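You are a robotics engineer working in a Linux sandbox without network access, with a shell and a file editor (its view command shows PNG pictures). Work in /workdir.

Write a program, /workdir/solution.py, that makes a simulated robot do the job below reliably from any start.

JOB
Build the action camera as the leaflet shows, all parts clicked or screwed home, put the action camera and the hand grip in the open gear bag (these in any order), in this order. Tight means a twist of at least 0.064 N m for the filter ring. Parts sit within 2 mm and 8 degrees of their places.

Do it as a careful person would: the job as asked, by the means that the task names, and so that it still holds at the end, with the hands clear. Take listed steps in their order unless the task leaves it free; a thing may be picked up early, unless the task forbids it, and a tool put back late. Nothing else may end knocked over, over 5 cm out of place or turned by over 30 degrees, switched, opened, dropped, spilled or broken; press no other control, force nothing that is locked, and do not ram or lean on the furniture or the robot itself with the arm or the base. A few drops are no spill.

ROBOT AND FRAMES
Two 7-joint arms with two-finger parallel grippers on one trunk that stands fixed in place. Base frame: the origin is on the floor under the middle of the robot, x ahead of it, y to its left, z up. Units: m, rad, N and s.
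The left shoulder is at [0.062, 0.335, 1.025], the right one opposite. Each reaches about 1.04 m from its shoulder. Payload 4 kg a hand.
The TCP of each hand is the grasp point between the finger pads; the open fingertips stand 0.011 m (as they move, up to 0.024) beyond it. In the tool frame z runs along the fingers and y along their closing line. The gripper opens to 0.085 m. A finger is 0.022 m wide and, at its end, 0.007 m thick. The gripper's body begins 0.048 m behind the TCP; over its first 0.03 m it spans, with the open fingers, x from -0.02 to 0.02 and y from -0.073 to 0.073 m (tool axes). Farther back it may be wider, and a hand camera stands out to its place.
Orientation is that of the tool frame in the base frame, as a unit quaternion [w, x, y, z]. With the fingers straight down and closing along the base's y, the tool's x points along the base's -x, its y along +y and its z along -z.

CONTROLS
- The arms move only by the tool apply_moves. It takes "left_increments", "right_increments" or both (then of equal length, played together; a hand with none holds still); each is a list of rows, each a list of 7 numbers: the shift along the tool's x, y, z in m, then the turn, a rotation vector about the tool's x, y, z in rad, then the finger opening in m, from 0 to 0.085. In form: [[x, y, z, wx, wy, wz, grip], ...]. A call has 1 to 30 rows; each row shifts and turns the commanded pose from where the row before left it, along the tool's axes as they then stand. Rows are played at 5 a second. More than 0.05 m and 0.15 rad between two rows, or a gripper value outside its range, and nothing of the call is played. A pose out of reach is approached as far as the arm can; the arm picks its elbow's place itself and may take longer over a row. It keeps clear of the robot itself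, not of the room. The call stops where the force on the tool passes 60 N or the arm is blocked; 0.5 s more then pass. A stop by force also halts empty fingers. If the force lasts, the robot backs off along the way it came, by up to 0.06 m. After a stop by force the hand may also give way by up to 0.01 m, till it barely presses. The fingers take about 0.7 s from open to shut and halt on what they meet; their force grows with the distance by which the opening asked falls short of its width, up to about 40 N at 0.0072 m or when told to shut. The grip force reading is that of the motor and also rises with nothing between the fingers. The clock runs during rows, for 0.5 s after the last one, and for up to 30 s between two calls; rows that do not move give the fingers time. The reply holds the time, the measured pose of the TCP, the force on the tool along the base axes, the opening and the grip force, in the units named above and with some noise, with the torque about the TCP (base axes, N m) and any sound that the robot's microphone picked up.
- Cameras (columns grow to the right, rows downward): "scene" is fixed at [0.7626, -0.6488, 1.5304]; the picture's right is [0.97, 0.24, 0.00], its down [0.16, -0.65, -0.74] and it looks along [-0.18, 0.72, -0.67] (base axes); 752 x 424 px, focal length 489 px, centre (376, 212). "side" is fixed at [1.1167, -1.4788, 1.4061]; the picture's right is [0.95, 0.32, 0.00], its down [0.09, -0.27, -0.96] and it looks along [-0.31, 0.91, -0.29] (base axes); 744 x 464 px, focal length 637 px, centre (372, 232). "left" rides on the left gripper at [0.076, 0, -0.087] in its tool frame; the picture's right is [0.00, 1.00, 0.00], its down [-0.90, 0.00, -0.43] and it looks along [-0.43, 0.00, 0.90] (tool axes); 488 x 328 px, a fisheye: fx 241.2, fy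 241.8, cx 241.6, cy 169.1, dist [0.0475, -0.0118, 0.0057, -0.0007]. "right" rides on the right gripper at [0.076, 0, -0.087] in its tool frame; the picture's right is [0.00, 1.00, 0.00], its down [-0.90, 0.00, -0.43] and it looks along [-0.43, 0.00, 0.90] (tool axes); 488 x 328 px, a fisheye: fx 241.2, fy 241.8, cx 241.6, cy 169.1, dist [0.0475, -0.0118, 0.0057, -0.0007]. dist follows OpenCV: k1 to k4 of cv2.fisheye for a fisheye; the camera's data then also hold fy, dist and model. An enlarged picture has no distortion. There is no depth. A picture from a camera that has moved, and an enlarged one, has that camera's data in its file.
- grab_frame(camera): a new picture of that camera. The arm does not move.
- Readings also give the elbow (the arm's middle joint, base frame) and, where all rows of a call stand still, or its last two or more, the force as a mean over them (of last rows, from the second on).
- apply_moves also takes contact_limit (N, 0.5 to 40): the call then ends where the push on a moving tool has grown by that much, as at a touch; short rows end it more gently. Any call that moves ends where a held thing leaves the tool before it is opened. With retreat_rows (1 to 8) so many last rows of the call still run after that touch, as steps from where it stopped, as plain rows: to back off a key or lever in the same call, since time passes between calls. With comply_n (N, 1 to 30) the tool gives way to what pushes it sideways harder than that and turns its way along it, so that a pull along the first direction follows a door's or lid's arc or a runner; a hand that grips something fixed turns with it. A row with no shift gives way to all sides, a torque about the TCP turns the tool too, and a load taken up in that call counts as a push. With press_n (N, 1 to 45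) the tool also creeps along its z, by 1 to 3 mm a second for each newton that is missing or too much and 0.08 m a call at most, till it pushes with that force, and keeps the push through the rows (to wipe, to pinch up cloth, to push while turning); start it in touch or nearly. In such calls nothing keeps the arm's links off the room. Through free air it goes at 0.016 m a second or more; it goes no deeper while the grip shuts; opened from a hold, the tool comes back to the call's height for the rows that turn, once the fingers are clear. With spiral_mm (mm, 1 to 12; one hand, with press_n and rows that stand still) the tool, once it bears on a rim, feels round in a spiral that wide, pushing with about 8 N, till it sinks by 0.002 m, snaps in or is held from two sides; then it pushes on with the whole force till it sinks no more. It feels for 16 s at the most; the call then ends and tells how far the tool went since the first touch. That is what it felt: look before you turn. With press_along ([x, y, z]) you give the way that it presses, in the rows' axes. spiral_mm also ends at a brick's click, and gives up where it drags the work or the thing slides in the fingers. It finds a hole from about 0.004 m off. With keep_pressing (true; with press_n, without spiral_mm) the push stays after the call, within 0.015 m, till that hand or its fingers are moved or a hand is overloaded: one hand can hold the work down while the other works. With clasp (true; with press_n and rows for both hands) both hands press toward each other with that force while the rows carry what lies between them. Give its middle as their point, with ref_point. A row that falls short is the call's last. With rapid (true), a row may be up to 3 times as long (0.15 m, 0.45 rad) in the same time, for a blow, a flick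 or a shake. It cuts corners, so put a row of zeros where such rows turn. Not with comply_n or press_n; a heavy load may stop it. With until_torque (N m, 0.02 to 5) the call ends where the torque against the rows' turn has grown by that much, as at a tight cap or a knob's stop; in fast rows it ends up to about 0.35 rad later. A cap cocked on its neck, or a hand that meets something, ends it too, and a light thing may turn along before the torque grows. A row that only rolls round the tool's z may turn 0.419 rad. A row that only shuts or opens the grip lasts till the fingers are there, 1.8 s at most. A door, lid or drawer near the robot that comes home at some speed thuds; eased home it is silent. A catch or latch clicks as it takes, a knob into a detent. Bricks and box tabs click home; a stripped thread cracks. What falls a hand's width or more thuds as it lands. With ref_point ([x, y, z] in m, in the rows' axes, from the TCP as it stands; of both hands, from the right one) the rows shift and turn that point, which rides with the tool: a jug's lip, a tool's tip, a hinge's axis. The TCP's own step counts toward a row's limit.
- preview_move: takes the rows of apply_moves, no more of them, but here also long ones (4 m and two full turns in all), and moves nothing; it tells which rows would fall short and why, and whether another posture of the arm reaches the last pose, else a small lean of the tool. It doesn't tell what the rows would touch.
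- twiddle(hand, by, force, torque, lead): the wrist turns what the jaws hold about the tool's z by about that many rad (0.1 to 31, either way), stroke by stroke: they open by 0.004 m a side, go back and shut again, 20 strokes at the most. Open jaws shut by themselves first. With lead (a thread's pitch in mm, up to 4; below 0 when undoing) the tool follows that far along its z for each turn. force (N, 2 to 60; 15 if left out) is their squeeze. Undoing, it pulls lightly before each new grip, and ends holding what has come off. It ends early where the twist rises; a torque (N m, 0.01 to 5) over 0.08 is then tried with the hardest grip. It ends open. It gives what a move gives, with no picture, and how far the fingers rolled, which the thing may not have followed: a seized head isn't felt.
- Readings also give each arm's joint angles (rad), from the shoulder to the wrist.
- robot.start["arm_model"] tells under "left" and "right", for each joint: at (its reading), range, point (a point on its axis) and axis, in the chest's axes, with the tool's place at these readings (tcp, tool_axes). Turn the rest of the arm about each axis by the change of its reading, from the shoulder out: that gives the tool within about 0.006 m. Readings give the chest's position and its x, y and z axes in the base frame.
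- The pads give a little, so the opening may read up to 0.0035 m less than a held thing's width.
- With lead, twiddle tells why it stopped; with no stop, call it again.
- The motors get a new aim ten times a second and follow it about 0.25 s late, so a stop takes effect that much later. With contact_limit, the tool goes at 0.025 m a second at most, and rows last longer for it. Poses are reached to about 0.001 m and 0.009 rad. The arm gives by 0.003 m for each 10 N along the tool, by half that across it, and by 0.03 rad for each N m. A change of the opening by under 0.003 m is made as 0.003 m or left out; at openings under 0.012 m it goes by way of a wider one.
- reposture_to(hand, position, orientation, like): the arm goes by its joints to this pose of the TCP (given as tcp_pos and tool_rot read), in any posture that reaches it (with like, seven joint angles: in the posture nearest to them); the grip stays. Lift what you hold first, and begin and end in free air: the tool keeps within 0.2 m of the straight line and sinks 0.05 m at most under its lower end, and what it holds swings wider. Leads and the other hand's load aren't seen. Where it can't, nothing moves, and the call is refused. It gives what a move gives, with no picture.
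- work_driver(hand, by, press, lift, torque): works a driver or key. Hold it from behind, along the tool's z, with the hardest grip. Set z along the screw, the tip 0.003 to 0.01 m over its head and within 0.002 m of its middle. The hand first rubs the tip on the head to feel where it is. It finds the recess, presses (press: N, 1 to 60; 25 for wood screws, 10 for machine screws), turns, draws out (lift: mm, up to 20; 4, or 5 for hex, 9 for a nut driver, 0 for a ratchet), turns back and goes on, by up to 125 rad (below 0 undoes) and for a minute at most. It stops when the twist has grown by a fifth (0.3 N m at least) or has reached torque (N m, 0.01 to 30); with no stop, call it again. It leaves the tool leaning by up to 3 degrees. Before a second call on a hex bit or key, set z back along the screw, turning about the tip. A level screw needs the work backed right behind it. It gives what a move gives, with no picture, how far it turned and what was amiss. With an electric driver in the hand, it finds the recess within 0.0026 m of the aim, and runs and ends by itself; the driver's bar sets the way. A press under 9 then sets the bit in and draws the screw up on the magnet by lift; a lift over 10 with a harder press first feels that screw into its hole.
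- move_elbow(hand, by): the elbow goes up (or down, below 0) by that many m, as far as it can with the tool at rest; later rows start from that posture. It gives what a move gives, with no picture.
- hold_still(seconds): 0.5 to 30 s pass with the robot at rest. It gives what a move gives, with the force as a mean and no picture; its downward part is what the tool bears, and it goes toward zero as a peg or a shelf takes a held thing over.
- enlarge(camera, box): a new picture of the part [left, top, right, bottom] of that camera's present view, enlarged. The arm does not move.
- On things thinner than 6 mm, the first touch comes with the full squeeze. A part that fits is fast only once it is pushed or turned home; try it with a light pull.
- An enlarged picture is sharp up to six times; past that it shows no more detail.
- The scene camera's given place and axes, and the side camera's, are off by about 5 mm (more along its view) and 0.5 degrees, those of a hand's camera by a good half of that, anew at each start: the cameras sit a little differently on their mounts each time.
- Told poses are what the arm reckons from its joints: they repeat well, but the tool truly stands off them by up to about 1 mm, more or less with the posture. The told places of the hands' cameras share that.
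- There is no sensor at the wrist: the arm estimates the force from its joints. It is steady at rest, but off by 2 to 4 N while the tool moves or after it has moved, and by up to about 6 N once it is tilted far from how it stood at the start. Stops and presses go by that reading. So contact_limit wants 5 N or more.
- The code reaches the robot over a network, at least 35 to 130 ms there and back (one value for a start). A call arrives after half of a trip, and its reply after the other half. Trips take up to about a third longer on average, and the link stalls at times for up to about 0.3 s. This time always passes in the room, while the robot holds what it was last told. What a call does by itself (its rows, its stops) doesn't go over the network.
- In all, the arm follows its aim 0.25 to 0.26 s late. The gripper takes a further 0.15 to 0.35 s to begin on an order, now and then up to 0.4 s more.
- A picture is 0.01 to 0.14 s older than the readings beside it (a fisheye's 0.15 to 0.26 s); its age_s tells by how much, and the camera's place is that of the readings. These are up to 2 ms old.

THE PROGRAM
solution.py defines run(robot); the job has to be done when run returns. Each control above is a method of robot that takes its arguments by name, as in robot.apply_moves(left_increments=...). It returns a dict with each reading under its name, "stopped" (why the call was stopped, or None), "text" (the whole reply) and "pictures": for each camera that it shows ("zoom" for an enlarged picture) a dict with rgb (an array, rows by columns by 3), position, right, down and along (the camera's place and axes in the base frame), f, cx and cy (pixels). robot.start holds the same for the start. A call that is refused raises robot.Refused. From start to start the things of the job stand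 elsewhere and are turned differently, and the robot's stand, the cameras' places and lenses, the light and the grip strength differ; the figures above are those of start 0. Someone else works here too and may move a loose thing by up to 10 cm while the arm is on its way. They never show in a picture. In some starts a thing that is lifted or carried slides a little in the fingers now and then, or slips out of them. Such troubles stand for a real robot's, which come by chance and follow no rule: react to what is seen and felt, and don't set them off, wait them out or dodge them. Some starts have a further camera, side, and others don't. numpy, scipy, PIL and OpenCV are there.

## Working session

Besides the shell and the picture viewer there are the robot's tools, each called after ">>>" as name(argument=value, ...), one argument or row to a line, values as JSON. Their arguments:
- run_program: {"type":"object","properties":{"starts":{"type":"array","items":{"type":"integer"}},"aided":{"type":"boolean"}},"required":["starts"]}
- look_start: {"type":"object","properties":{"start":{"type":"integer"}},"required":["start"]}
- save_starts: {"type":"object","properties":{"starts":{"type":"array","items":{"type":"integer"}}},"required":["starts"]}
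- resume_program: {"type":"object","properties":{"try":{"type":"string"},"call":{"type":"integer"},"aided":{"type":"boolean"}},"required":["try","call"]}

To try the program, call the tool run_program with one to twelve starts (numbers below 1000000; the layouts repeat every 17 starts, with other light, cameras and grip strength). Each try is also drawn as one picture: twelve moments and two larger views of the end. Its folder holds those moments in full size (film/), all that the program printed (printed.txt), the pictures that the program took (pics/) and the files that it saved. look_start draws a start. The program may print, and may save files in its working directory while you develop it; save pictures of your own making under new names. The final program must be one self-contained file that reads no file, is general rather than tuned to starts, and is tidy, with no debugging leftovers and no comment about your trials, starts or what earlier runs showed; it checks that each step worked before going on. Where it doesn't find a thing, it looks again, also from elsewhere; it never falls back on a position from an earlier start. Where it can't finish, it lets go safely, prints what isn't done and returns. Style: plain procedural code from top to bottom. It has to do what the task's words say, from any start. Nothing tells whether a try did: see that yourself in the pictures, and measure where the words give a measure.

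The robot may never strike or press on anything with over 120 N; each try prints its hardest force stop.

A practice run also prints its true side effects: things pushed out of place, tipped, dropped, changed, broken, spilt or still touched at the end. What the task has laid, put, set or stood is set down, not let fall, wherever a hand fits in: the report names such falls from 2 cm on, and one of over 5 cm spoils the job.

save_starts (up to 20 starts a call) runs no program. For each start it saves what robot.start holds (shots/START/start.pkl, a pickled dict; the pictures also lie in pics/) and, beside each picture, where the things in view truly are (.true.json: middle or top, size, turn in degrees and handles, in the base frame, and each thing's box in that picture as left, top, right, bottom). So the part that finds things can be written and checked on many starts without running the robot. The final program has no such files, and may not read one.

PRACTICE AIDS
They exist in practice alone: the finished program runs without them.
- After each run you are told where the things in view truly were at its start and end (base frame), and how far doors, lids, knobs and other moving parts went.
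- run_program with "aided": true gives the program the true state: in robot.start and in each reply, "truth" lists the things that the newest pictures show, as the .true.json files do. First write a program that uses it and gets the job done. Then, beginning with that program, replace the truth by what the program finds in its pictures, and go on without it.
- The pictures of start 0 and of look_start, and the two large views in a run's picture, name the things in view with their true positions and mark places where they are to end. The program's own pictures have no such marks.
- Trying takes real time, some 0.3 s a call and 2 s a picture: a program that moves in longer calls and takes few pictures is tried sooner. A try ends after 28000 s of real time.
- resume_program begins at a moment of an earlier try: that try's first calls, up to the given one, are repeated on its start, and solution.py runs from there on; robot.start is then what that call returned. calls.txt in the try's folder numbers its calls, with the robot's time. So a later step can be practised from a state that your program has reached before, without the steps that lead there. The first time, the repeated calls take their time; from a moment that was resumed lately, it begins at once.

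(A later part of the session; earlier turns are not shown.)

```bash
cd /workdir/src; cat d_fit.py e_search.py f_find.py g_move.py
```

```text
# ---------------------------------------------------------------- fitting shapes to pictures

def camera_of(picture):
    return picture["tool"] @ state["mount"][picture["hand"]]


def pixels(picture, points):
    """Pixel places of points given in the camera's frame."""
    return points[..., :2] / np.maximum(points[..., 2:], 1e-3) * picture["f"] + picture["centre"]


def inside(picture, places, margin=0):
    size = picture["image"].shape[1::-1]
    return ((places > margin) & (places < np.subtract(size, 1 + margin))).all(-1)


def edge_offsets(picture, places, normals, blur):
    """Offset along each normal to the sharp edges near it, and the trust in that offset."""
    steps = np.arange(-int(2.5 * blur) - 7, int(2.5 * blur) + 8)
    lines = places[:, None] + steps[:, None] * normals[:, None]
    tangents = normals[:, None, ::-1] * (1, -1)
    profile = sum(cv2.remap(picture["image"], (lines + k * tangents).astype(np.float32), None, cv2.INTER_LINEAR,
                            borderMode=cv2.BORDER_REPLICATE) for k in (-3, -1.5, 0, 1.5, 3)) / 5
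    slope = profile[:, 2:] - profile[:, :-2]
    steep = np.linalg.norm(slope, axis=2)
    here, before, after = steep[:, 4:-4], steep[:, 3:-5], steep[:, 5:-3]
    # A shadow's border is as steep a few pixels to both sides; a thing's edge isn't.
    sharp = (here - np.minimum(steep[:, :-8], steep[:, 8:]) * 1.3) / (profile[:, 5:-5].mean(2) + 25)
    strength = np.where((here >= before) & (here > after), np.clip((sharp - 0.02) / 0.1, 0, 1), 0)
    place = steps[5:-5] + 0.5 * (before - after) / np.minimum(before + after - 2 * here, -1e-6)
    weight = strength * np.exp(-0.5 * (np.where(strength > 0, place, 0) / blur) ** 2)
    total = weight.sum(1)
    return (weight * place).sum(1) / (total + 1e-9), np.minimum(total, 1)


def edge_terms(shape, pose, picture, blur, others=()):
    """Normal equations for a small move of the shape in its own frame, and the trust in each edge."""
    camera = camera_of(picture)
    view = inverse(camera) @ pose
    edges = visible_edges(shape, inverse(view)[:3, 3])
    world = carry(pose, edges[:, :3])
    edges = edges[~hidden(world, camera[:3, 3], [*others, *picture["blinds"]], 0.5 * MM)]
    edges = edges[inside(picture, pixels(picture, carry(view, edges[:, :3])), 4)]
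    if not len(edges):
        return np.zeros((6, 6)), np.zeros(6), np.zeros(0)
    points = carry(view, edges[:, :3])
    places = pixels(picture, points)
    along = pixels(picture, carry(view, edges[:, :3] + MM * edges[:, 3:6])) - places
    normals = unit(along)[:, ::-1] * (1, -1)
    offsets, trust = edge_offsets(picture, places, normals, blur)
    scale = picture["f"] / points[:, 2:]
    push = np.c_[normals, -(normals * points[:, :2]).sum(1) / points[:, 2]] * scale @ view[:3, :3]
    slopes = np.c_[push, np.cross(edges[:, :3], push)]
    # Edges seen end-on crowd their samples together and count for less.
    weight = trust * np.linalg.norm(along, axis=1) / (scale[:, 0] * MM) / (4 * blur**2)
    return slopes.T * weight @ slopes, slopes.T * weight @ offsets, trust


def motion(step):
    return shift(step[:3]) @ turn(step[3:])


def adjoint(pose):
    """Takes a small move given in a frame at pose to the same move in the outer frame."""
    spin = pose[:3, :3]
    return np.block([[spin, np.cross(pose[:3, 3], spin.T).T], [np.zeros((3, 3)), spin]])


def refine(shape, pose, picture, doubt, others=()):
    """The pose fitted to the picture's edges, and the share of its edges that show there.
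    doubt tells how far it may be from the given pose, along and about the base axes."""
    expected = pose
    for blur in (2, 1.5, 1.5, 1, 1, 1):
        normal, pull, trust = edge_terms(shape, pose, picture, blur, others)
        axes = np.kron(np.eye(2), pose[:3, :3]) / doubt[:, None]
        off = np.r_[pose[:3, 3] - expected[:3, 3], rotvec_of(pose @ inverse(expected))] / doubt
        pose = pose @ motion(np.linalg.solve(normal + axes.T @ axes, pull - axes.T @ off))
    return pose, trust.sum() / max(len(trust), 25)


# ---------------------------------------------------------------- searching pictures for shapes

BINS = 12


def sharp_edges(image):
    """Mask of the sharp edges in a picture, and the direction across each."""
    dx, dy = cv2.Sobel(image, -1, 1, 0, scale=0.25), cv2.Sobel(image, -1, 0, 1, scale=0.25)
    xx, xy, yy = (cv2.GaussianBlur((a * b).sum(2), (0, 0), 0.8) for a, b in ((dx, dx), (dx, dy), (dy, dy)))
    angle = 0.5 * np.arctan2(2 * xy, xx - yy)
    steep = np.linalg.norm(dx * np.cos(angle)[..., None] + dy * np.sin(angle)[..., None], axis=2)
    rows, columns = np.indices(steep.shape, np.float32)
    beside = {k: cv2.remap(steep, columns + k * np.cos(angle), rows + k * np.sin(angle), cv2.INTER_LINEAR)
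              for k in (-4, -1, 1, 4)}
    rise = steep - 1.3 * np.minimum(beside[-4], beside[4])
    mask = (steep >= np.maximum(beside[-1], beside[1])) & (rise > 0.05 * (image.mean(2) + 25))
    mask &= steep > 2.5 * np.percentile(steep, 30)
    _, labels, stats, _ = cv2.connectedComponentsWithStats(mask.astype(np.uint8))
    return mask & (stats[labels, cv2.CC_STAT_AREA] >= 8), angle


def edge_distances(picture):
    """For each edge direction, how many pixels away the nearest such edge is."""
    if "distances" not in picture:
        mask, angle = sharp_edges(picture["image"])
        picture["distances"] = np.array([
            cv2.distanceTransform((~mask | (np.cos(2 * (angle - np.pi * k / BINS)) < 0.8)).astype(np.uint8), cv2.DIST_L2, 3)
            for k in range(BINS)])
    return picture["distances"]


def colour_maps(picture):
    """For each colour, how well each pixel agrees with it."""
    if "colours" not in picture:
        image = picture["image"] + 8
        value = picture["image"].max(2)
        features = (np.log(image[..., 0] / image[..., 1]), np.log(image[..., 2] / image[..., 1]), value / np.percentile(value, 85))
        picture["colours"] = np.array([
            np.clip(1 - sum(np.maximum(np.maximum(low - feature, feature - high), 0) / softness
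                            for feature, (low, high), softness in zip(features, ranges, (0.06, 0.06, 0.15))), 0, 1)
            for ranges in COLOURS.values()], np.float32)
    return picture["colours"]


def thinned(samples, count):
    return samples[np.random.default_rng(0).permutation(len(samples))[:count]].astype(np.float32)


def look_up(picture, maps, layer, views, points):
    """Values of the maps where the points fall in each view, and whether they fall inside."""
    height, width = maps.shape[1:]
    x, y, z = (views[:, k, :3] @ points.T + views[:, k, 3:] for k in range(3))
    z = np.maximum(z, np.float32(0.01))
    scale = np.float32(picture["f"]) / z
    column, row = ((v * scale + np.float32(c + 0.5)).astype(np.int32) for v, c in zip((x, y), picture["centre"]))
    within = (column >= 0) & (column < width) & (row >= 0) & (row < height)
    index = (layer(x / z, y / z) * height + row) * width + column
    return maps.take(index, mode="clip"), within & picture["free"].take(row * width + column, mode="clip"), scale


def edge_match(edges, views, eyes, picture, tolerance):
    a, b = (eyes @ edges[:, k:k + 3].T > (edges[:, :3] * edges[:, k:k + 3]).sum(1) for k in (6, 9))
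    dx, dy, dz = (views[:, k, :3] @ edges[:, 3:6].T for k in range(3))

    def direction(x, y):
        return np.rint(np.arctan2(x * dz - dx, dy - y * dz) * np.float32(BINS / np.pi)).astype(np.int32) % BINS

    distance, within, scale = look_up(picture, edge_distances(picture), direction, views, edges[:, :3])
    closeness = 1 / (1 + np.minimum(distance / (scale * np.float32(tolerance) + 0.7), 10) ** 2)
    seen = within & ((a != b) | (a & (edges[:, 12] == 0)))
    return ((closeness - np.float32(0.35)) * seen).sum(1) / (edges[:, 12] == 0).sum()


def paint_match(paint, views, eyes, picture):
    agreement, within, _ = look_up(picture, colour_maps(picture), lambda x, y: paint[:, 6].astype(np.int32), views, paint[:, :3])
    seen = within & (eyes @ paint[:, 3:6].T > (paint[:, :3] * paint[:, 3:6]).sum(1))
    return ((agreement - np.float32(0.4)) * seen).mean(1)


def match(shape, poses, pictures, tolerance, count):
    """How well the edges and colours of the shape at each pose agree with the pictures."""
    edges, paint = thinned(shape["edges"], count), thinned(shape["paint"], count // 2)
    score = np.zeros(len(poses))
    for picture in pictures:
        for chunk in np.array_split(np.arange(len(poses)), len(poses) * count // 100000 + 1):
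            views = (inverse(camera_of(picture)) @ poses[chunk]).astype(np.float32)
            eyes = -(views[:, None, :3, 3] @ views[:, :3, :3])[:, 0]
            score[chunk] += edge_match(edges, views, eyes, picture, tolerance) + 0.5 * paint_match(paint, views, eyes, picture)
    return score


def nudged(poses, steps, middle):
    """The poses shifted, and turned about the shape's middle, along the outer frame's axes."""
    spin = Rotation.from_rotvec(steps[:, 3:]).as_matrix()
    result = poses.copy()
    result[:, :3, :3] = spin @ poses[:, :3, :3]
    result[:, :3, 3] += steps[:, :3] + (poses[:, :3, :3] - result[:, :3, :3]) @ middle
    return result


def search(shape, starts, pictures, tolerance, limits, keep=12, finest=0.3 * MM):
    """Breeds the starts, each within the limits, toward the pose that matches best; returns it and its score."""
    points, middle = shape["edges"][:, :3], middle_of(shape)
    radius = np.linalg.norm(points - middle, axis=1).mean()
    probes = np.c_[thinned(points, 8), np.ones(8)].T
    random = np.random.default_rng(0)
    parent, steps = np.arange(len(starts)), np.zeros((len(starts), 6))
    while True:
        poses = nudged(starts[parent], steps, middle)
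        score = match(shape, poses, pictures, tolerance, int(np.clip(30 * radius / tolerance, 150, 400)))
        if tolerance < finest:
            return poses[score.argmax()], score.max()
        places, best = poses[:, :3] @ probes, []
        while len(best) < keep and score.max() > -np.inf:
            best.append(score.argmax())
            score[np.linalg.norm(places - places[best[-1]], axis=1).mean(1) < 1.5 * tolerance] = -np.inf
        brood = np.repeat(best, (240 / np.sqrt(1 + np.arange(len(best)))).astype(int))
        jitter = random.normal(size=(len(brood), 6)) * random.uniform(0.3, 1.3, (len(brood), 1))
        jitter *= tolerance * np.array([1, 1, 1.5, 1.5 / radius, 1.5 / radius, 1 / radius])
        parent = parent[np.r_[best, brood]]
        steps = np.vstack([steps[best], np.clip(steps[brood] + jitter, -limits, limits)])
        tolerance *= 0.78


# ---------------------------------------------------------------- the map of the table

CELL = 2 * MM
CORNER = np.array([0.1, -0.6])
GRID = CORNER + CELL * np.dstack(np.mgrid[:550, :620])
FLAT = np.array([1.0, 1.0, 0.0, 0.0, 0.0, 1.0])


def cells_of(points):
    cells = np.rint((points[..., :2] - CORNER) / CELL).astype(int).clip(0, np.subtract(GRID.shape[:2], 1))
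    return cells[..., 0], cells[..., 1]


def placed(name):
    return moved(state["at"][name], state["shapes"][name])


def relief(*left_out):
    """Height of the table and of all that stands on it, cell by cell."""
    heights = np.full(GRID.shape[:2], TABLE, np.float32)
    for name in set(state["at"]) - set(left_out):
        shape = placed(name)
        window = tuple(slice(max(cells.min() - 4, 0), cells.max() + 5) for cells in cells_of(shape["edges"]))
        sky = np.insert(GRID[window].reshape(-1, 2), 2, TABLE + 1, axis=1)
        for planes in shape["solids"]:
            enter, leave = crossing(sky, -UP, planes)
            heights[window] = np.maximum(heights[window], np.where(enter < leave, TABLE + 1 - enter, 0).reshape(GRID[window].shape[:2]))
    return heights


def ground():
    """The relief of the furniture alone."""
    return relief(*LOOSE, "holder")


def table_top():
    """The cells that are surely table: those between the feet of the furniture."""
    feet = np.vstack([placed(name)["edges"][:, :3] for name in FURNITURE if name in state["at"]])
    feet = np.transpose(cells_of(feet[feet[:, 2] < TABLE + 0.01]))[:, ::-1].astype(np.int32)
    return cv2.fillConvexPoly(np.zeros(GRID.shape[:2], np.uint8), cv2.convexHull(feet), 1) > 0


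def room(blocked):
    return cv2.distanceTransform(np.uint8(~blocked), cv2.DIST_L2, 5) * CELL


def masked(picture, solids, margin):
    """The picture with the pixels left out that show these solids."""
    camera = camera_of(picture)
    height, width = picture["free"].shape
    places = np.dstack(np.meshgrid(np.arange(1.5, width, 4), np.arange(1.5, height, 4)))
    far = carry(camera, np.insert((places.reshape(-1, 2) - picture["centre"]) / picture["f"], 2, 1, axis=1))
    covered = hidden(far, camera[:3, 3], solids, margin).reshape(places.shape[:2]).astype(np.uint8)
    return dict(picture, free=picture["free"] & (cv2.resize(covered, (width, height), interpolation=cv2.INTER_NEAREST) == 0))


def rests(name):
    """The ways a thing can lie on a level top with its middle over the origin, the upright one first."""
    quarter = np.pi / 2
    tumbles = {"memory card": [(0, quarter, 0), (quarter, 0, 0)], "battery": [(0, quarter, 0), (quarter, 0, 0), (0, np.pi, 0)],
               "lens module": [(0, quarter, 0), (quarter, 0, 0)], "shutter cap": [(0, quarter, 0)], "hand grip": [(0, quarter, 0)]}
    shape, poses = state["shapes"][name], [np.eye(4)]
    for tumble in tumbles.get(name, []):
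        tumbled = moved(turn(tumble), shape)
        poses.append(shift(*-middle_of(tumbled)[:2], -tumbled["edges"][:, 2].min()) @ turn(tumble))
    return poses


def spread(name, rest, places, heights, yaw_step):
    """Poses of a thing that rests at each of the places, turned every way."""
    upright = rest[2, 2] > 0.9
    span = yaw_step if upright and name in ROUND else 2 * np.pi / (SAME.get(name, 1) if upright else 1)
    poses = np.tile([turn(0, 0, yaw) @ rest for yaw in np.arange(0, span - 1e-6, yaw_step)], (len(places), 1, 1, 1))
    poses[:, :, :3, 3] += np.c_[places, heights[cells_of(places)]][:, None]
    return poses.reshape(-1, 4, 4)


def square(half, step):
    count = int(round(half / step))
    return np.mgrid[-count:count + 1, -count:count + 1].reshape(2, -1).T * step


def blobs(colour, size, pictures, heights, count):
    """The places where a patch of this colour and size stands out most from what is around."""
    points = np.dstack([GRID, heights + 0.6 * size])[::2, ::2].astype(np.float32)
    evidence = np.zeros(points.shape[:2], np.float32)
    for picture in pictures:
        view = inverse(camera_of(picture))[None].astype(np.float32)
        agreement, within, _ = look_up(picture, colour_maps(picture), lambda x, y: colour, view, points.reshape(-1, 3))
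        evidence += (agreement * within).reshape(evidence.shape)
    smooth = cv2.GaussianBlur(evidence, (0, 0), size / CELL / 6)
    xx, xy, yy = (cv2.Sobel(smooth, -1, 2 - k, k) for k in range(3))
    contrast = -(xx + yy) - 0.7 * np.hypot(xx - yy, 2 * xy)
    peaks = (contrast >= cv2.dilate(contrast, np.ones((5, 5)))) & (heights[::2, ::2] < TABLE + 0.06)
    return points[peaks][np.argsort(-contrast[peaks])[:count], :2]


def with_mapped(name, starts):
    return np.vstack([starts, [state["at"].get(name, starts[0])]])


def find_furniture(name, pictures):
    """Pose of the board, the leaflet or the bag."""
    places = np.array([0.6, 0.0]) + square(0.42, 0.03)
    starts = spread(name, np.eye(4), places, np.full(GRID.shape[:2], TABLE), 0.2)
    return search(SHAPES[name], with_mapped(name, starts), pictures, 0.015, FLAT * 0.3, finest=1.2 * MM)


def find_part(name, pictures):
    """Pose of a part that may lie anywhere, good to a few mm."""
    shape, heights = state["shapes"][name] if name == "body" else SHAPES[name], relief(name)
    size = np.sort(np.ptp(shape["edges"][:, :3], axis=0))[1]
    shares = np.bincount(shape["paint"][:, 6].astype(int)) / len(shape["paint"])
    peaks = np.vstack([blobs(colour, size, pictures, heights, 7) for colour in np.flatnonzero(shares > 0.12)])
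    places = (peaks[:, None] + square(0.012, 0.006)).reshape(-1, 2)
    starts = np.vstack([spread(name, rest, places, heights, 0.35) for rest in rests(name)])
    return search(state["shapes"][name], with_mapped(name, starts), pictures, 0.004, FLAT * 0.3, finest=0.8 * MM)


# ---------------------------------------------------------------- moving
# One hand works at a time, the other waits aside.

class Mishap(Exception):
    """A step didn't work out; it calls for a new look and another try."""


def ask(method, **arguments):
    reply = getattr(state["robot"], method)(**arguments)
    if "left_tcp_pos" in reply:
        state["reading"] = reply
    if any(line.startswith("heard") and "snap" in line for line in reply["text"].splitlines()):
        state["snapped"] = True
    return reply


def reading(name):
    return state["reading"][f"{state['hand']}_{name}"]


def tcp():
    return shift(reading("tcp_pos")) @ turn(Rotation.from_quat(np.roll(reading("tool_rot"), -1)).as_rotvec())


def aim():
    """Where the tool is told to be; it stands off that by a little, as the joints stick and slip."""
    return state["aim"][state["hand"]]


def raised(pose, height):
    return shift(0, 0, height) @ pose


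def play(poses, **options):
    """One call that leads the tool through the poses; returns why it was stopped, or None."""
    steps = [inverse(a) @ b for a, b in zip([aim(), *poses], poses)]
    rows = [[*step[:3, 3].tolist(), *rotvec_of(step).tolist(), float(state["opening"])] for step in steps]
    stopped = ask("apply_moves", **{state["hand"] + "_increments": rows}, **options)["stopped"]
    # The reading is trusted where it is far from the reckoning, and the more the longer the move was.
    error = inverse(poses[-1]) @ tcp()
    error = np.r_[error[:3, 3], rotvec_of(error)]
    trust = np.repeat([min(0.2 + 2.5 * sum(np.linalg.norm(step[:3, 3]) for step in steps), 1), 0.2], 3)
    state["aim"][state["hand"]] = poses[-1] @ motion(np.where(abs(error) > np.repeat([1.5 * MM, 0.015], 3), 1, trust) * error)
    return stopped


def follow(poses, **options):
    """Leads the tool through the poses; tells whether a touch ended the move. Where it is blocked, it backs off."""
    path = [aim(), *poses]
    for first in range(0, len(poses), 30):
        stopped = play(poses[first:first + 30], **options)
        check_hold()
        if stopped and "as much as was asked" in stopped:
            return True
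        if stopped and "left the tool" in stopped:
            play([aim()] * 4)
            check_hold()
            raise Mishap(f"the {state['held']} has shifted in the fingers")
        if stopped:
            reached = np.argmin([np.linalg.norm(pose[:3] - tcp()[:3]) for pose in path])
            play(between(state["hand"], aim(), path[max(reached - 2, 0)], 0.02))
            raise Mishap(stopped)
    return False


def check_hold():
    name = state["held"]
    if name and reading("gripper_width") < max(state["width"] - 5 * MM, state["width"] / 2):
        pose, state["held"] = tcp() @ state["grip"], None
        state["at"][name] = raised(pose, relief()[cells_of(pose[:3, 3])] - pose[2, 3])
        raise Mishap(f"the {name} slipped out of the fingers")


def straight(goal, step=0.03, **options):
    return follow(between(state["hand"], aim(), goal, step), **options)


def set_fingers(opening):
    state["opening"] = opening
    follow([aim()])


def settle(goal, tolerance=0.8 * MM):
    """Goes to the goal, and to it again from close by till the joints don't stick beside it."""
    straight(goal)
    for _ in range(5):
        error = (inverse(goal) @ tcp())[:3, 3]
        if np.linalg.norm(error[:2]) < tolerance and abs(error[2]) < MM:
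            return
        follow([raised(goal, 1.5 * MM) @ shift(MM, MM, 0), goal])


def grown(heights, margin):
    size = 2 * int(round(margin / CELL)) + 1
    return cv2.dilate(heights, cv2.getStructuringElement(cv2.MORPH_ELLIPSE, (size, size)))


@cache
def hand_points(*openings):
    return np.vstack([points_of(PALM), *[points_of(fingers_shape(opening)) for opening in openings]])


def headroom(pose, points, heights):
    """How far the lowest of the points stays above the map; below zero where they would strike it."""
    points = carry(pose, points)
    return (points[:, 2] - heights[cells_of(points)]).min()


def within_reach(tool):
    """The pose, leaned as far as it takes for the arm to reach it with its wrist bent."""
    for _ in range(40):
        stretch, bearing, bend, _ = posture(state["hand"], tool)
        if stretch < 0.726 and bend > 0.3:
            break
        lean = (0.02 if bend > 0.3 else -0.02) * np.array([np.sin(bearing), -np.cos(bearing), 0])
        tool = shift(tool[:3, 3]) @ turn(lean) @ shift(-tool[:3, 3]) @ tool
    return tool


def parking():
    side = 1 if state["hand"] == "left" else -1
    return shift(0.33, 0.4 * side, 1.1) @ fingers_down(np.pi + 0.24 * side)


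def unwind():
    """Lifts an arm whose wrist has flipped over, and brings it back into its usual posture."""
    swivel, bend, roll = reading("joint angles")[4:]
    if abs(swivel) < 2.2 and bend > 0 and abs(roll) < 2.95:
        return
    play(between(state["hand"], aim(), raised(aim(), 1.05 - aim()[2, 3])))
    quaternion = np.roll(Rotation.from_matrix(parking()[:3, :3]).as_quat(), 1)
    ask("reposture_to", hand=state["hand"], position=parking()[:3, 3].tolist(), orientation=quaternion.tolist(),
        like=[-0.24, 0.0, 0.0, 1.6, 0.0, 1.5, 0.0])
    state["aim"][state["hand"]] = tcp()


def low_route(line, points, heights):
    """The line, bent and lowered such that a load that slips out falls only a little, and not off the table."""
    margins, points = room(~table_top()), thinned(points, 1500)
    share, across = np.linspace(0, np.pi, len(line)), np.cross(UP, (line[-1] - line[0])[:3, 3])
    routes = []
    for bow, wave in square(0.45, 0.15):
        route = np.array(line)
        route[:, :3, 3] += np.outer(bow * np.sin(share) + wave / 2 * np.sin(2 * share), across)
        route[1:, 2, 3] -= [headroom(pose, points, heights) for pose in route[1:]]
        places = route[:, :3, 3]
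        risk = 1 + 50 * ((route @ state["grip"])[:, 2, 3] - TABLE) + 40 * (0.12 - margins[cells_of(places)]).clip(0)
        risk += [200 * max(posture(state["hand"], pose)[0] - 0.72, 0) for pose in route]
        routes.append((risk[1:] @ np.linalg.norm(np.diff(places, axis=0), axis=1), route))
    return min(routes, key=lambda route: route[0])[1]


def travel(goal, opening=None):
    """Goes to the goal, and on the way rises just enough to pass over what stands there."""
    unwind()
    hand, start = state["hand"], aim()
    opening = state["opening"] if opening is None else opening
    points, heights = hand_points(round(reading("gripper_width"), 3)), grown(relief(), 0.016)
    line = [start, *map(within_reach, between(hand, start, goal, 0.02))]
    if state["held"]:
        points = np.vstack([points, carry(state["grip"], points_of(state["shapes"][state["held"]]))])
        line = low_route(line, points, heights)
    else:
        points = np.vstack([points, hand_points(opening)])
    levels = np.array([pose[2, 3] + max(0.012 - headroom(pose, points, heights), 0) for pose in line])
    path = [start]
    for i, pose in enumerate(line):
        path += between(hand, path[-1], within_reach(raised(pose, levels[max(i - 2, 0):i + 3].max() - pose[2, 3])))
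    state["opening"] = opening
    follow([*path[1:], path[-1], *between(hand, path[-1], goal, 0.02), goal])
    if np.linalg.norm((tcp() - goal)[:3, 3]) > 4 * MM:
        straight(goal)
    if np.linalg.norm((tcp() - goal)[:3, 3]) > 8 * MM or np.linalg.norm(rotvec_of(inverse(goal) @ tcp())) > 0.06:
        raise Mishap("the arm fell short")


def use(hand):
    if hand != state["hand"]:
        travel(parking(), OPEN)
        state["hand"] = hand


def backward():
    """The level direction from the board toward the wall."""
    board = state["at"]["board"]
    return board[:3, 1] * np.sign(board[:3, 1] @ board[:3, 3])


def strain(hand, tool):
    """How awkward a pose is for an arm; infinite where it is out of reach or near the shelf behind the board."""
    stretch, _, bend, roll = posture(hand, tool)
    lean = np.arccos(np.clip(-tool[2, 2], -1, 1))
    if not (0.3 < stretch < 0.725 and 0.35 < bend < 1.95 and abs(roll) < 2.4 and lean < 1.05):
        return np.inf
    wrist = tool[:3, 3] - WRIST * tool[:3, 2] - state["at"]["board"][:3, 3]
    if wrist[2] > 0.56 and wrist @ backward() > 0.1:
        return np.inf
    return 15 * max(stretch - 0.63, 0) + 2 * max(0.55 - bend, 0) + 0.05 * roll**2 + lean**2


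def push():
    """The force with which the tool presses along its fingers."""
    return -tcp()[:3, 2] @ reading("ft_force")


def ease_off(idle):
    """Backs off till the tool presses no more than it did in free air."""
    for _ in range(6):
        if push() < idle + 2.5:
            return
        follow([aim() @ shift(0, 0, -0.3 * MM * (push() - idle))] * 2)
```

```bash
cd /workdir/src; cat h_look.py i_plan.py j_handle.py
```

```text
# ---------------------------------------------------------------- looking

# The share of its edges that a thing shows at least where it has been found.
FOUND = 0.45


def told_camera(shot):
    pose = shift(shot["position"])
    pose[:3, :3] = Rotation.from_matrix(np.transpose([shot["right"], shot["down"], shot["along"]])).as_matrix()
    return pose


def photograph(target, radius):
    """An enlarged picture by the working hand of what lies within radius of the target."""
    hand = state["hand"]
    lens = state["robot"].start["pictures"][hand]
    ray = carry(inverse(tcp() @ MOUNT), target)
    angle = np.arccos(unit(ray)[2])
    middle = (lens["cx"], lens["cy"]) + lens["f"] * (angle + lens["dist"][0] * angle**3) * unit(ray[:2])
    half = int(np.clip(lens["f"] * radius / np.linalg.norm(ray), 41, 160))
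    middle = np.clip(middle, half, np.subtract(lens["rgb"].shape[1::-1], half)).astype(int)
    shot = ask("enlarge", camera=hand, box=np.r_[middle - half, middle + half].tolist())["pictures"]["zoom"]
    image = cv2.GaussianBlur(shot["rgb"].astype(np.float32), (0, 0), 0.7) / state["tint"].get(hand, np.float32(1))
    tool = shift(-state["offset"][hand]) @ told_camera(shot) @ inverse(MOUNT)
    blinds = moved(tool, fingers_shape(round(reading("gripper_width"), 4)))["solids"]
    return masked({"hand": hand, "tool": tool, "f": shot["f"], "centre": np.array([shot["cx"], shot["cy"]]) - 0.5,
                   "image": image, "blinds": blinds, "free": np.ones(image.shape[:2], bool)}, blinds, 1.5 * MM)


def past_load(picture):
    """The picture without what the hand holds."""
    if not state["held"]:
        return picture
    solids = moved(picture["tool"] @ state["grip"], state["shapes"][state["held"]])["solids"]
    return masked(dict(picture, blinds=picture["blinds"] + solids), solids, 1.5 * MM)


def viewpoint(hand, target, distance, lean, roll=0.0, slant=0.24):
    """The tool pose from which the camera sees the target at this distance, slanted from the fingers' line."""
    x, y, _ = target - SHOULDER[hand]
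    eye = MOUNT[:3, 3] + distance * np.array([-np.sin(slant), 0, np.cos(slant)])
    return shift(target) @ turn(0, 0, np.arctan2(y, x)) @ turn(0, -lean, 0) @ fingers_down(np.pi + roll) @ shift(-eye)


def solids_but(*names):
    return [solid for name in state["at"] if name not in names for solid in placed(name)["solids"]]


def look_at(name, distance, radius, slant=0.24, across=None):
    """A picture of a thing from a pose with a clear view of it; with across, from that direction or its opposite."""
    shape = placed(name)
    target, points = middle_of(shape), thinned(shape["edges"], 60)[:, :3]
    others, heights = solids_but(name, "board"), grown(relief(), 0.016)
    options = []
    for hand in [state["hand"]] if state["held"] else HANDS:
        for lean in np.arange(0, 0.8, 0.15):
            for roll in np.arange(-2.1, 2.2, 0.7):
                tool = viewpoint(hand, target, distance, lean, roll, slant)
                tool = raised(tool, max(0.02 - headroom(tool, hand_points(OPEN), heights), 0))
                eye = carry(tool, MOUNT[:3, 3])
                cost = strain(hand, tool) + 0.5 * (hand != state["hand"]) + 10 * hidden(points, eye, others).mean()
                options.append((cost - (0 if across is None else 8 * abs(across @ unit(eye - target))), hand, tool))
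    _, hand, tool = min(options, key=lambda option: option[0])
    use(hand)
    travel(tool)
    return past_load(photograph(target, radius))


def tint_of(images):
    """The colour in which a camera shows the board's mat, which is the coolest of what is bright and wide."""
    colours = np.vstack([image.reshape(-1, 3)[::7] for image in images]) + 8
    colours = colours[(colours[:, 1] > np.percentile(colours[:, 1], 55)) & (colours.max(1) < 255)]
    coolness = colours[:, 2] / colours[:, 0]
    low, high = np.percentile(coolness, (70, 90))
    tint = colours[(coolness > low) & (coolness < high)].mean(0) - 8
    return np.float32(tint / tint[1])


def overview():
    """Pictures that together show the whole work place."""
    pictures = []
    for hand in sorted(HANDS, key=lambda hand: hand != state["hand"]):
        use(hand)
        near, far = (0.13, 0.22) if hand == "left" else (-0.13, -0.13)
        for target, distance, lean in (((0.42, near, 0.76), 0.4, 0.24), ((0.68, far, 0.76), 0.43, 0.55)):
            travel(viewpoint(hand, np.array(target), distance, lean), OPEN)
            pictures.append(photograph(np.array(target), 0.54 * distance))
        if hand not in state["tint"]:
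            state["tint"][hand] = tint_of([picture["image"] for picture in pictures[-2:]])
            for picture in pictures[-2:]:
                picture["image"] /= state["tint"][hand]
    return pictures


def draw_map(pictures, names):
    """Puts the furniture and these loose things on the map; what isn't clearly seen stays where it was last known."""
    for name in FURNITURE:
        board = [] if name == "board" else placed("board")["solids"]
        pose, score = find_furniture(name, [masked(picture, board, 2 * MM) for picture in pictures])
        if score > 0.12:
            state["at"][name] = pose
        elif name not in state["at"]:
            raise Mishap(f"the {name} isn't to be seen")
        if name != "board":
            pictures = [masked(picture, placed(name)["solids"], 2 * MM) for picture in pictures]
    for name in names:
        pose, score = find_part(name, pictures)
        if score > (0.25 if name in state["at"] else 0.12):
            state["at"][name] = pose
        if score > 0.25:
            pictures = [masked(picture, placed(name)["solids"], MM) for picture in pictures]


def calibrate():
    """Finds how the working hand's camera truly sits, from the finger pads at several openings."""
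    hand, sights = state["hand"], []
    spots = carry(state["at"]["board"], np.c_[square(0.2, 0.05) * (1, 0), np.full(81, 9 * MM)])
    spot = min(spots, key=lambda spot: abs(np.linalg.norm(spot - SHOULDER[hand]) - 0.6))
    travel(within_reach(viewpoint(hand, spot, 0.29, 0, slant=0.6)))
    for opening in (0.012, 0.035, 0.06, OPEN):
        set_fingers(opening)
        ask("hold_still", seconds=0.8)
        picture = photograph(tcp()[:3, 3], max(opening / 2 + 0.022, 0.03))
        sights.append((pads_shape(reading("gripper_width")),
                       dict(picture, tool=np.eye(4), blinds=[], free=np.ones_like(picture["free"]),
                            colours=np.full((len(COLOURS), *picture["free"].shape), 0.4, np.float32))))
    pads, picture = sights[1]
    starts = np.array([shift(MOUNT[:3, :3] @ (x, y, z)) for x, y in square(7.5 * MM, 1.5 * MM) for z in (-5 * MM, 0, 5 * MM)])
    mount = inverse(search(pads, starts, [picture], MM, np.array([2, 2, 4, 10, 10, 10]) * MM)[0]) @ MOUNT
    prior = np.diag(1 / np.repeat([0.004, 0.006], 3) ** 2)
    for blur in (3, 2, 2, 1.5, 1.5, 1, 1, 1, 1):
        state["mount"][hand], lever, off = mount, -adjoint(mount), inverse(MOUNT) @ mount
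        normals, pulls, _ = zip(*[edge_terms(pads, np.eye(4), picture, blur) for pads, picture in sights])
        mount = mount @ motion(np.linalg.solve(lever.T @ sum(normals) @ lever + prior,
                                               lever.T @ sum(pulls) - prior @ np.r_[off[:3, 3], rotvec_of(off)]))


def survey():
    """Maps all that lies about."""
    pictures = overview()
    for hand in sorted(set(HANDS) - set(state["calibrated"]), key=lambda hand: hand != state["hand"]):
        if not state["calibrated"]:
            draw_map(pictures, ["hand grip"])
        use(hand)
        calibrate()
        state["calibrated"].append(hand)
    draw_map(pictures, [name for name in LOOSE if name not in (*state["fitted"], *state["packed"])])


def radius_of(name):
    return np.ptp(state["shapes"][name]["edges"][:, :3], axis=0).max() / 2


def sighting(name, picture, reach=4 * MM, sure=None):
    """The pose of a thing whose place is known to within reach, or as sure as given, and the share of its edges that show."""
    shape, pose = state["shapes"][name], state["at"][name]
    level = abs(pose[2, :3]).max() > 0.999
    up, tilt = (pose[2, :3].round(), 0.003) if level else (pose[2, :3], 0.05)
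    spin = 0.001 if name in ROUND and up[2] == 1 else 0.1
    doubt = np.array([sure, sure, sure, tilt, tilt, sure / 0.05] if sure else [2 * MM, 2 * MM, MM, tilt, tilt, spin])
    if not sure:
        drop = pose[2, 3] - ground()[cells_of(pose[:3, 3])]
        drop = drop if level and up[2] == 1 and abs(drop) < 3 * MM else 0
        starts = np.array([shift(x, y, -drop) @ pose for x, y in square(reach, 2 * MM)])
        pose = search(shape, starts, [picture], 1.5 * MM, doubt * (1, 1, 1, 1, 1, 2), 6)[0]
    pose = nudged(pose[None], np.r_[0, 0, 0, swing(pose[:3, :3] @ up, UP)][None], middle_of(shape))[0]
    return refine(shape, pose, picture, doubt, solids_but(name, "board"))


def measure(name, picture, reach=4 * MM, sure=None):
    """Corrects the place of a thing; tells whether it shows there."""
    pose, share = sighting(name, picture, reach, sure)
    if share >= FOUND:
        state["at"][name] = pose
    return share >= FOUND


def measure_grip(picture):
    """Corrects where the held thing sits in the fingers; tells whether it shows there."""
    name, known = state["held"], state["grip"]
    shape, picture = state["shapes"][name], dict(picture, tool=np.eye(4), blinds=fingers_shape(round(reading("gripper_width"), 4))["solids"])
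    doubt = np.array([1.5 * MM, 0.3 * MM, 0.7 * MM, 0.004, 0.02, 0.004])
    pose, share = refine(shape, known, picture, doubt)
    steps = np.array([(x, 0, z, 0, pitch, 0) for x, z in square(9 * MM, 3 * MM) for pitch in np.arange(-0.45, 0.5, 0.15)])
    starts = nudged(np.tile(known, (len(steps), 1, 1)), steps, middle_of(shape))
    slid = search(shape, starts, [picture], 2 * MM, np.array([4 * MM, 0.5 * MM, 4 * MM, 0, 0.2, 0]), 6)[0]
    slid, slid_share = refine(shape, slid, picture, doubt)
    if max(share, slid_share) >= 0.3:
        state["grip"] = slid if slid_share > share + 0.05 else pose
    return max(share, slid_share) >= 0.3


def resting_pose(name, picture):
    """How a thing lies flat near its mapped place, and the share of its edges that show."""
    shape, floor = state["shapes"][name], ground()
    places = middle_of(placed(name))[:2] + square(9 * MM, 3 * MM)
    starts = np.vstack([spread(name, rest, places, floor, 0.2) for rest in rests(name)])
    pose = search(shape, starts, [picture], 2 * MM, FLAT * 0.3, 8)[0]
    return refine(shape, pose, picture, np.array([2 * MM, 2 * MM, 0.5 * MM, 0.003, 0.003, 0.1]), solids_but(name, "board"))


def tumbled_pose(name, pictures):
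    """How a thing lies near its mapped place, be it askew, on top of something or sunk into it."""
    shape, tolerance = state["shapes"][name], max(radius_of(name) / 4.5, 2.5 * MM)
    centred = shift(-middle_of(shape))
    spins = [turn(0, 0, yaw) @ turn(rotvec_of(rest)) for rest in rests(name) for yaw in np.arange(0, 6.2, 0.3)]
    spins += [turn(spin) for spin in Rotation.random(150 if name in ROUND else 600, 0).as_rotvec()]
    places = middle_of(placed(name))[:2] + square(0.015, 1.3 * tolerance)
    starts, heights, floor = [], relief(name), ground()[cells_of(places)]
    for spin in spins:
        points = carry(spin @ centred, thinned(shape["edges"], 80)[:, :3])
        low, high = floor - points[:, 2].min(), (heights[cells_of(places[:, None] + points[:, :2])] - points[:, 2]).max(1)
        spots = np.vstack([np.c_[places, high], np.c_[places, low + 2 * MM][high > low + 5 * MM]])
        starts.append(np.tile(spin @ centred, (len(spots), 1, 1)))
        starts[-1][:, :3, 3] += spots
    return search(shape, np.vstack(starts), pictures, tolerance, np.repeat([0.012, 0.6], 3), 24)[0]


def locate(name):
    """Finds from close by how a thing lies; where it isn't in its place, looks for it round about."""
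    if name not in state["at"]:
        raise Mishap(f"the {name} isn't to be seen")
    for _ in range(2):
        known, radius = state["at"][name], radius_of(name) + 0.022
        pictures = [look_at(name, 0.21, radius)]
        pose, share = resting_pose(name, pictures[0])
        if share < 0.7 or pose[2, 2] < 0.7:
            # How a thing leans, and which end of a lying one is its top, shows only from the sides.
            across = unit(np.cross(UP, pose[:3, 2] + 0.1 * pose[:3, 0]))
            pictures += [look_at(name, 0.19, radius, 0.55, way) for way in (across, np.cross(UP, across))]
            state["at"][name] = tumbled_pose(name, pictures)
            poses, shares = zip(*[sighting(name, picture, 2 * MM) for picture in pictures])
            pose, share = poses[np.argmax(shares)], np.mean(shares)
        if share >= FOUND:
            state["at"][name] = pose
            return
        state["at"][name] = known
        picture = masked(look_at(name, 0.32, 0.17), solids_but(name, "board", "body"), MM)
        state["at"][name] = find_part(name, [picture])[0]
    del state["at"][name]
    raise Mishap(f"the {name} isn't where it was seen")


# ---------------------------------------------------------------- planning a move
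# A goal is a cost and a pose for the thing; a grasp is the tool's pose in the thing's frame.

# A thing's widths, first the one by which it is fitted; the height of the spot gripped, and how far the fingertips pass it.
GRIPS = {"body": ((47.9, 73.8), 7, 4), "memory card": ((2.0,), 17, 4), "battery": ((40.4, 15), 16, 3),
         "lens module": ((40.8, 36), 16, 3), "front cover": ((47.9, 73.8), 8, 4), "filter ring": ((28.8,), 5, 1.5),
         "lens cap": ((35.4,), 5, 2), "shutter cap": ((13.7,), 5, 2.5), "hand grip": ((33.6,), 88, 8)}
PITCHES = (0, 0.15, 0.3, 0.45, 0.6, 0.8, 1.0, np.pi / 2, 2.35)


def grasps(name, square_on):
    """The cost, width and pose of each grasp; with square_on, only those with which a part can be fitted."""
    widths, height, depth = GRIPS[name]
    if name == "body" and "front cover" in state["fitted"]:
        height = 26
    count = 12 if name in ROUND else 2 if square_on else 2 * len(widths)
    for k in range(count):
        second = k % len(widths) if count == 4 else 0
        yaw = 2 * np.pi * k / count + (np.pi / 2 if name == "memory card" else 0)
        for pitch in {sign * pitch for pitch in PITCHES[:1 if square_on else None] for sign in (1, -1)}:
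            # A slanted finger reaches lower with its corner.
            width, past = widths[second] * MM, (depth - 3 * abs(np.sin(2 * pitch))) * MM
            cost = 0.6 * min(abs(pitch), 0.5) + 0.3 * second
            grasp = shift(0, 0, height * MM) @ turn(0, 0, yaw) @ turn(0, pitch, 0) @ fingers_down(0) @ shift(0, 0, past - fingertip(width))
            yield cost, width, grasp
            if name == "battery" and abs(pitch) > 0.9:
                yield cost + 2, width, grasp @ shift(0, 0, -6 * MM)
            if name == "shutter cap" and abs(pitch) == 0.8:
                yield cost - 0.1, width, raised(grasp, -2 * MM)
    if name == "memory card" and not square_on:
        yield from card_pinches()


def card_pinches():
    """The grasps of a card that lies on its face: by two edges, with the pads' lower corners, as yet 3 mm too high."""
    for k, width in enumerate((32 * MM, 24 * MM) * 2):
        for side, pitch, yaw in product((0, np.pi), (0.6, 0.8, 1.0), (0, np.pi)):
            corner = shift(0, 0, 12 * MM) @ turn(0, 0, side) @ turn(k * np.pi / 2, 0, 0) @ shift(6.8 * MM, 0, 7 * MM)
            yield 1, width, corner @ turn(0, pitch, 0) @ shift(6.1 * MM, 0, fingertip(width) - 4.9 * MM) @ fingers_down(yaw)


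def opening_for(width):
    return round(min(width + 11 * MM, OPEN), 4)


def maps_without(*names):
    heights = relief(*names)
    return [grown(heights, margin * MM) for margin in (10, 6, 2)]


def effort(hand, tool, width, maps):
    """The cost of having the hand there: for its strain, and for each margin that it doesn't keep."""
    cost = max(strain(hand, tool), strain(hand, raised(tool, 0.04)))
    if cost == np.inf:
        return cost
    points = hand_points(width, opening_for(width))
    for heights, penalty in zip(maps, (0.4, 0.8, np.inf)):
        if headroom(tool, points, heights) > MM:
            break
        cost += penalty
    return cost


def choose(name, goals, square_on=False, without=None):
    """The best hand, width, grasp and goal for moving a thing, or None."""
    maps = maps_without(name, without)
    picks = [(cost + 0.2 * (hand != state["hand"]) + effort(hand, state["at"][name] @ grasp, width, maps), hand, width, grasp)
             for hand in HANDS for cost, width, grasp in grasps(name, square_on)]
    least, best = np.inf, None
    for pick_cost, hand, width, grasp in sorted(picks, key=lambda pick: pick[0]):
        for goal_cost, goal in sorted(goals, key=lambda goal: goal[0]):
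            if pick_cost + goal_cost >= least:
                break
            cost = pick_cost + goal_cost + effort(hand, goal @ grasp, width, maps)
            if cost < least:
                least, best = cost, (hand, width, grasp, goal)
    return best


def spot_costs(name, without=None):
    """Cell by cell, how bad a place it is for setting the thing down."""
    heights, floor = relief(name, without), ground()
    radius = 1.2 * radius_of(name) if name != "hand grip" else 0.018
    level = room(~table_top() | (cv2.morphologyEx(floor, cv2.MORPH_GRADIENT, np.ones((3, 3))) > MM)) - radius
    clear = room((heights > floor + MM) | (floor > TABLE + 0.02)) - radius
    from_tall = room(heights > TABLE + 0.07)
    reach = sum((np.linalg.norm(GRID - SHOULDER[hand][:2], axis=2) - 0.6).clip(0) for hand in HANDS)
    cost = 40 * (0.025 - level).clip(0) + 40 * (0.035 - clear).clip(0) + 30 * (0.11 - from_tall).clip(0) + 8 * reach
    cost += 20 * (0.09 - clear).clip(0) if name == "hand grip" else 0.7 * (floor < TABLE + MM)
    return np.where((level > 5 * MM) & (clear > 8 * MM), cost, np.inf)


def free_spots(name):
    """Goals for setting a thing aside: upright if it can be, else lying such that it can be stood up next."""
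    floor, here, maps = ground(), held_pose() if state["held"] else state["at"][name], maps_without(name)
    costs = spot_costs(name) + 2 * np.linalg.norm(GRID - here[:2, 3], axis=2)
    slanted = [(width, grasp) for _, width, grasp in grasps(name, False) if -0.85 < grasp[2, 2] < -0.5]
    goals = []
    while len(goals) < 8 * 12 * 2 and costs.min() < np.inf:
        cell = np.unravel_index(costs.argmin(), costs.shape)
        for yaw in np.arange(12) * np.pi / 6:
            goal = shift(*GRID[cell], floor[cell]) @ turn(0, 0, yaw)
            # The cover fits one way round only, and the wrist can't always make the half turn.
            askew = 1 - goal[:3, 0] @ state["at"].get("body", goal)[:3, 0] if name == "front cover" else 0
            goals += [(costs[cell] + askew, goal), (costs[cell] + askew + 5, raised(goal, 4 * MM))]
        costs[np.linalg.norm(GRID - GRID[cell], axis=2) < 0.03] = np.inf
    lying = [(cost, goal @ rest) for cost, goal in goals[::2] for rest in rests(name)[1:] if here[2, 2] < 0.9]
    return goals + [(cost + 10 + min(effort(hand, goal @ grasp, width, maps) for hand in HANDS for width, grasp in slanted), goal)
                    for cost, goal in lying]


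def obstacle(name, goals, spared, square_on=False):
    """The nearest loose thing without which there would be a way to move this one."""
    others = [other for other in LOOSE if other in state["at"] and other not in (name, "memory card", *spared, *state["packed"])]
    others.sort(key=lambda other: np.linalg.norm(state["at"][other][:3, 3] - state["at"][name][:3, 3]))
    return next((other for other in others if choose(name, goals, square_on, other)), None)


# ---------------------------------------------------------------- picking up and setting down

def way_out(tool):
    """The direction in which the open fingers leave a thing: as near to upward as their faces allow."""
    return unit(UP - tool[2, 1] * tool[:3, 1])


def backed_off(tool, distance):
    return shift(distance * way_out(tool)) @ tool


def inspect(name):
    return measure(name, photograph(middle_of(placed(name)), radius_of(name) + 0.014))


def pick(name, hand, width, grasp):
    """Takes the thing up; returns False, with nothing touched, if the last look doesn't show it."""
    use(hand)
    travel(backed_off(state["at"][name] @ grasp, 0.035), opening_for(width))
    if not inspect(name):
        return False
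    tool = state["at"][name] @ grasp
    straight(backed_off(tool, 0.028))
    if straight(backed_off(tool, 3 * MM), 5 * MM, contact_limit=8):
        raise Mishap(f"the fingers met something on the way to the {name}")
    settle(tool)
    if name == "memory card" and width > 0.02:
        straight(raised(tool, -8 * MM), MM, contact_limit=5)
    set_fingers(0)
    if abs(reading("gripper_width") - width) > min(3.5 * MM, width / 2):
        raise Mishap(f"the fingers missed the {name}")
    x, _, z = (inverse(tcp()) @ tool)[:3, 3]
    state.update(held=name, width=width, grip=shift(x, 0, z) @ inverse(grasp))
    pose = state["at"].pop(name)
    if name == "memory card" and "holder" not in state["at"]:
        state["at"]["holder"], state["shapes"][name] = pose, SHAPES[name]
    straight(raised(aim(), 0.016), 5 * MM)
    return True


def held_pose():
    return tcp() @ state["grip"]


def release():
    state["at"][state["held"]], state["held"] = held_pose(), None
    set_fingers(opening_for(state["width"]))
    straight(backed_off(aim(), 0.035), 0.01)


def look_at_load():
    name = state["held"]
    return photograph(carry(held_pose(), middle_of(state["shapes"][name])), radius_of(name) + 0.014)


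def set_down(goal, rise=0.016):
    """Lowers the held thing to the goal till it bears, and lets it go."""
    name = state["held"]
    travel(within_reach(raised(goal, rise) @ inverse(state["grip"])))
    measure_grip(look_at_load())
    tool = goal @ inverse(state["grip"])
    settle(within_reach(raised(tool, rise - 4 * MM)))
    idle = push()
    for _ in range(2):
        if not straight(tool, 5 * MM, contact_limit=6):
            straight(raised(tool, -0.025), 2 * MM, contact_limit=6)
        if held_pose()[2, 3] < goal[2, 3] + 4 * MM:
            ease_off(idle)
            release()
            if not inspect(name):
                locate(name)
            return
        straight(raised(aim(), 5 * MM))
    raise Mishap(f"the {name} met something on its way down")


def put_aside(name, spared=()):
    """Moves a thing to a free spot, after whatever is in the way of that."""
    for _ in range(3):
        locate(name)
        goals = free_spots(name)
        choice = choose(name, goals)
        if not choice:
            other = obstacle(name, goals, spared)
            if not other:
                break
            put_aside(other, (name, *spared))
        elif pick(name, *choice[:3]):
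            return set_down(choice[3])
    raise Mishap(f"the {name} can't be got at")


def fetch(name, goals_for, square_on=False):
    """Picks a thing up so that it can go to one of its goals, and returns that goal.
    Where there is no such way, the thing or what hinders it is first set down elsewhere."""
    for _ in range(5):
        locate(name)
        goals = goals_for(name)
        choice = choose(name, goals, square_on)
        if not choice:
            other = obstacle(name, goals, (), square_on) if state["at"][name][2, 2] > 0.7 else None
            put_aside(other or (name if "holder" in state["at"] else "body"), (name,))
        elif pick(name, *choice[:3]):
            return choice[3]
    raise Mishap(f"the {name} can't be got at")
```

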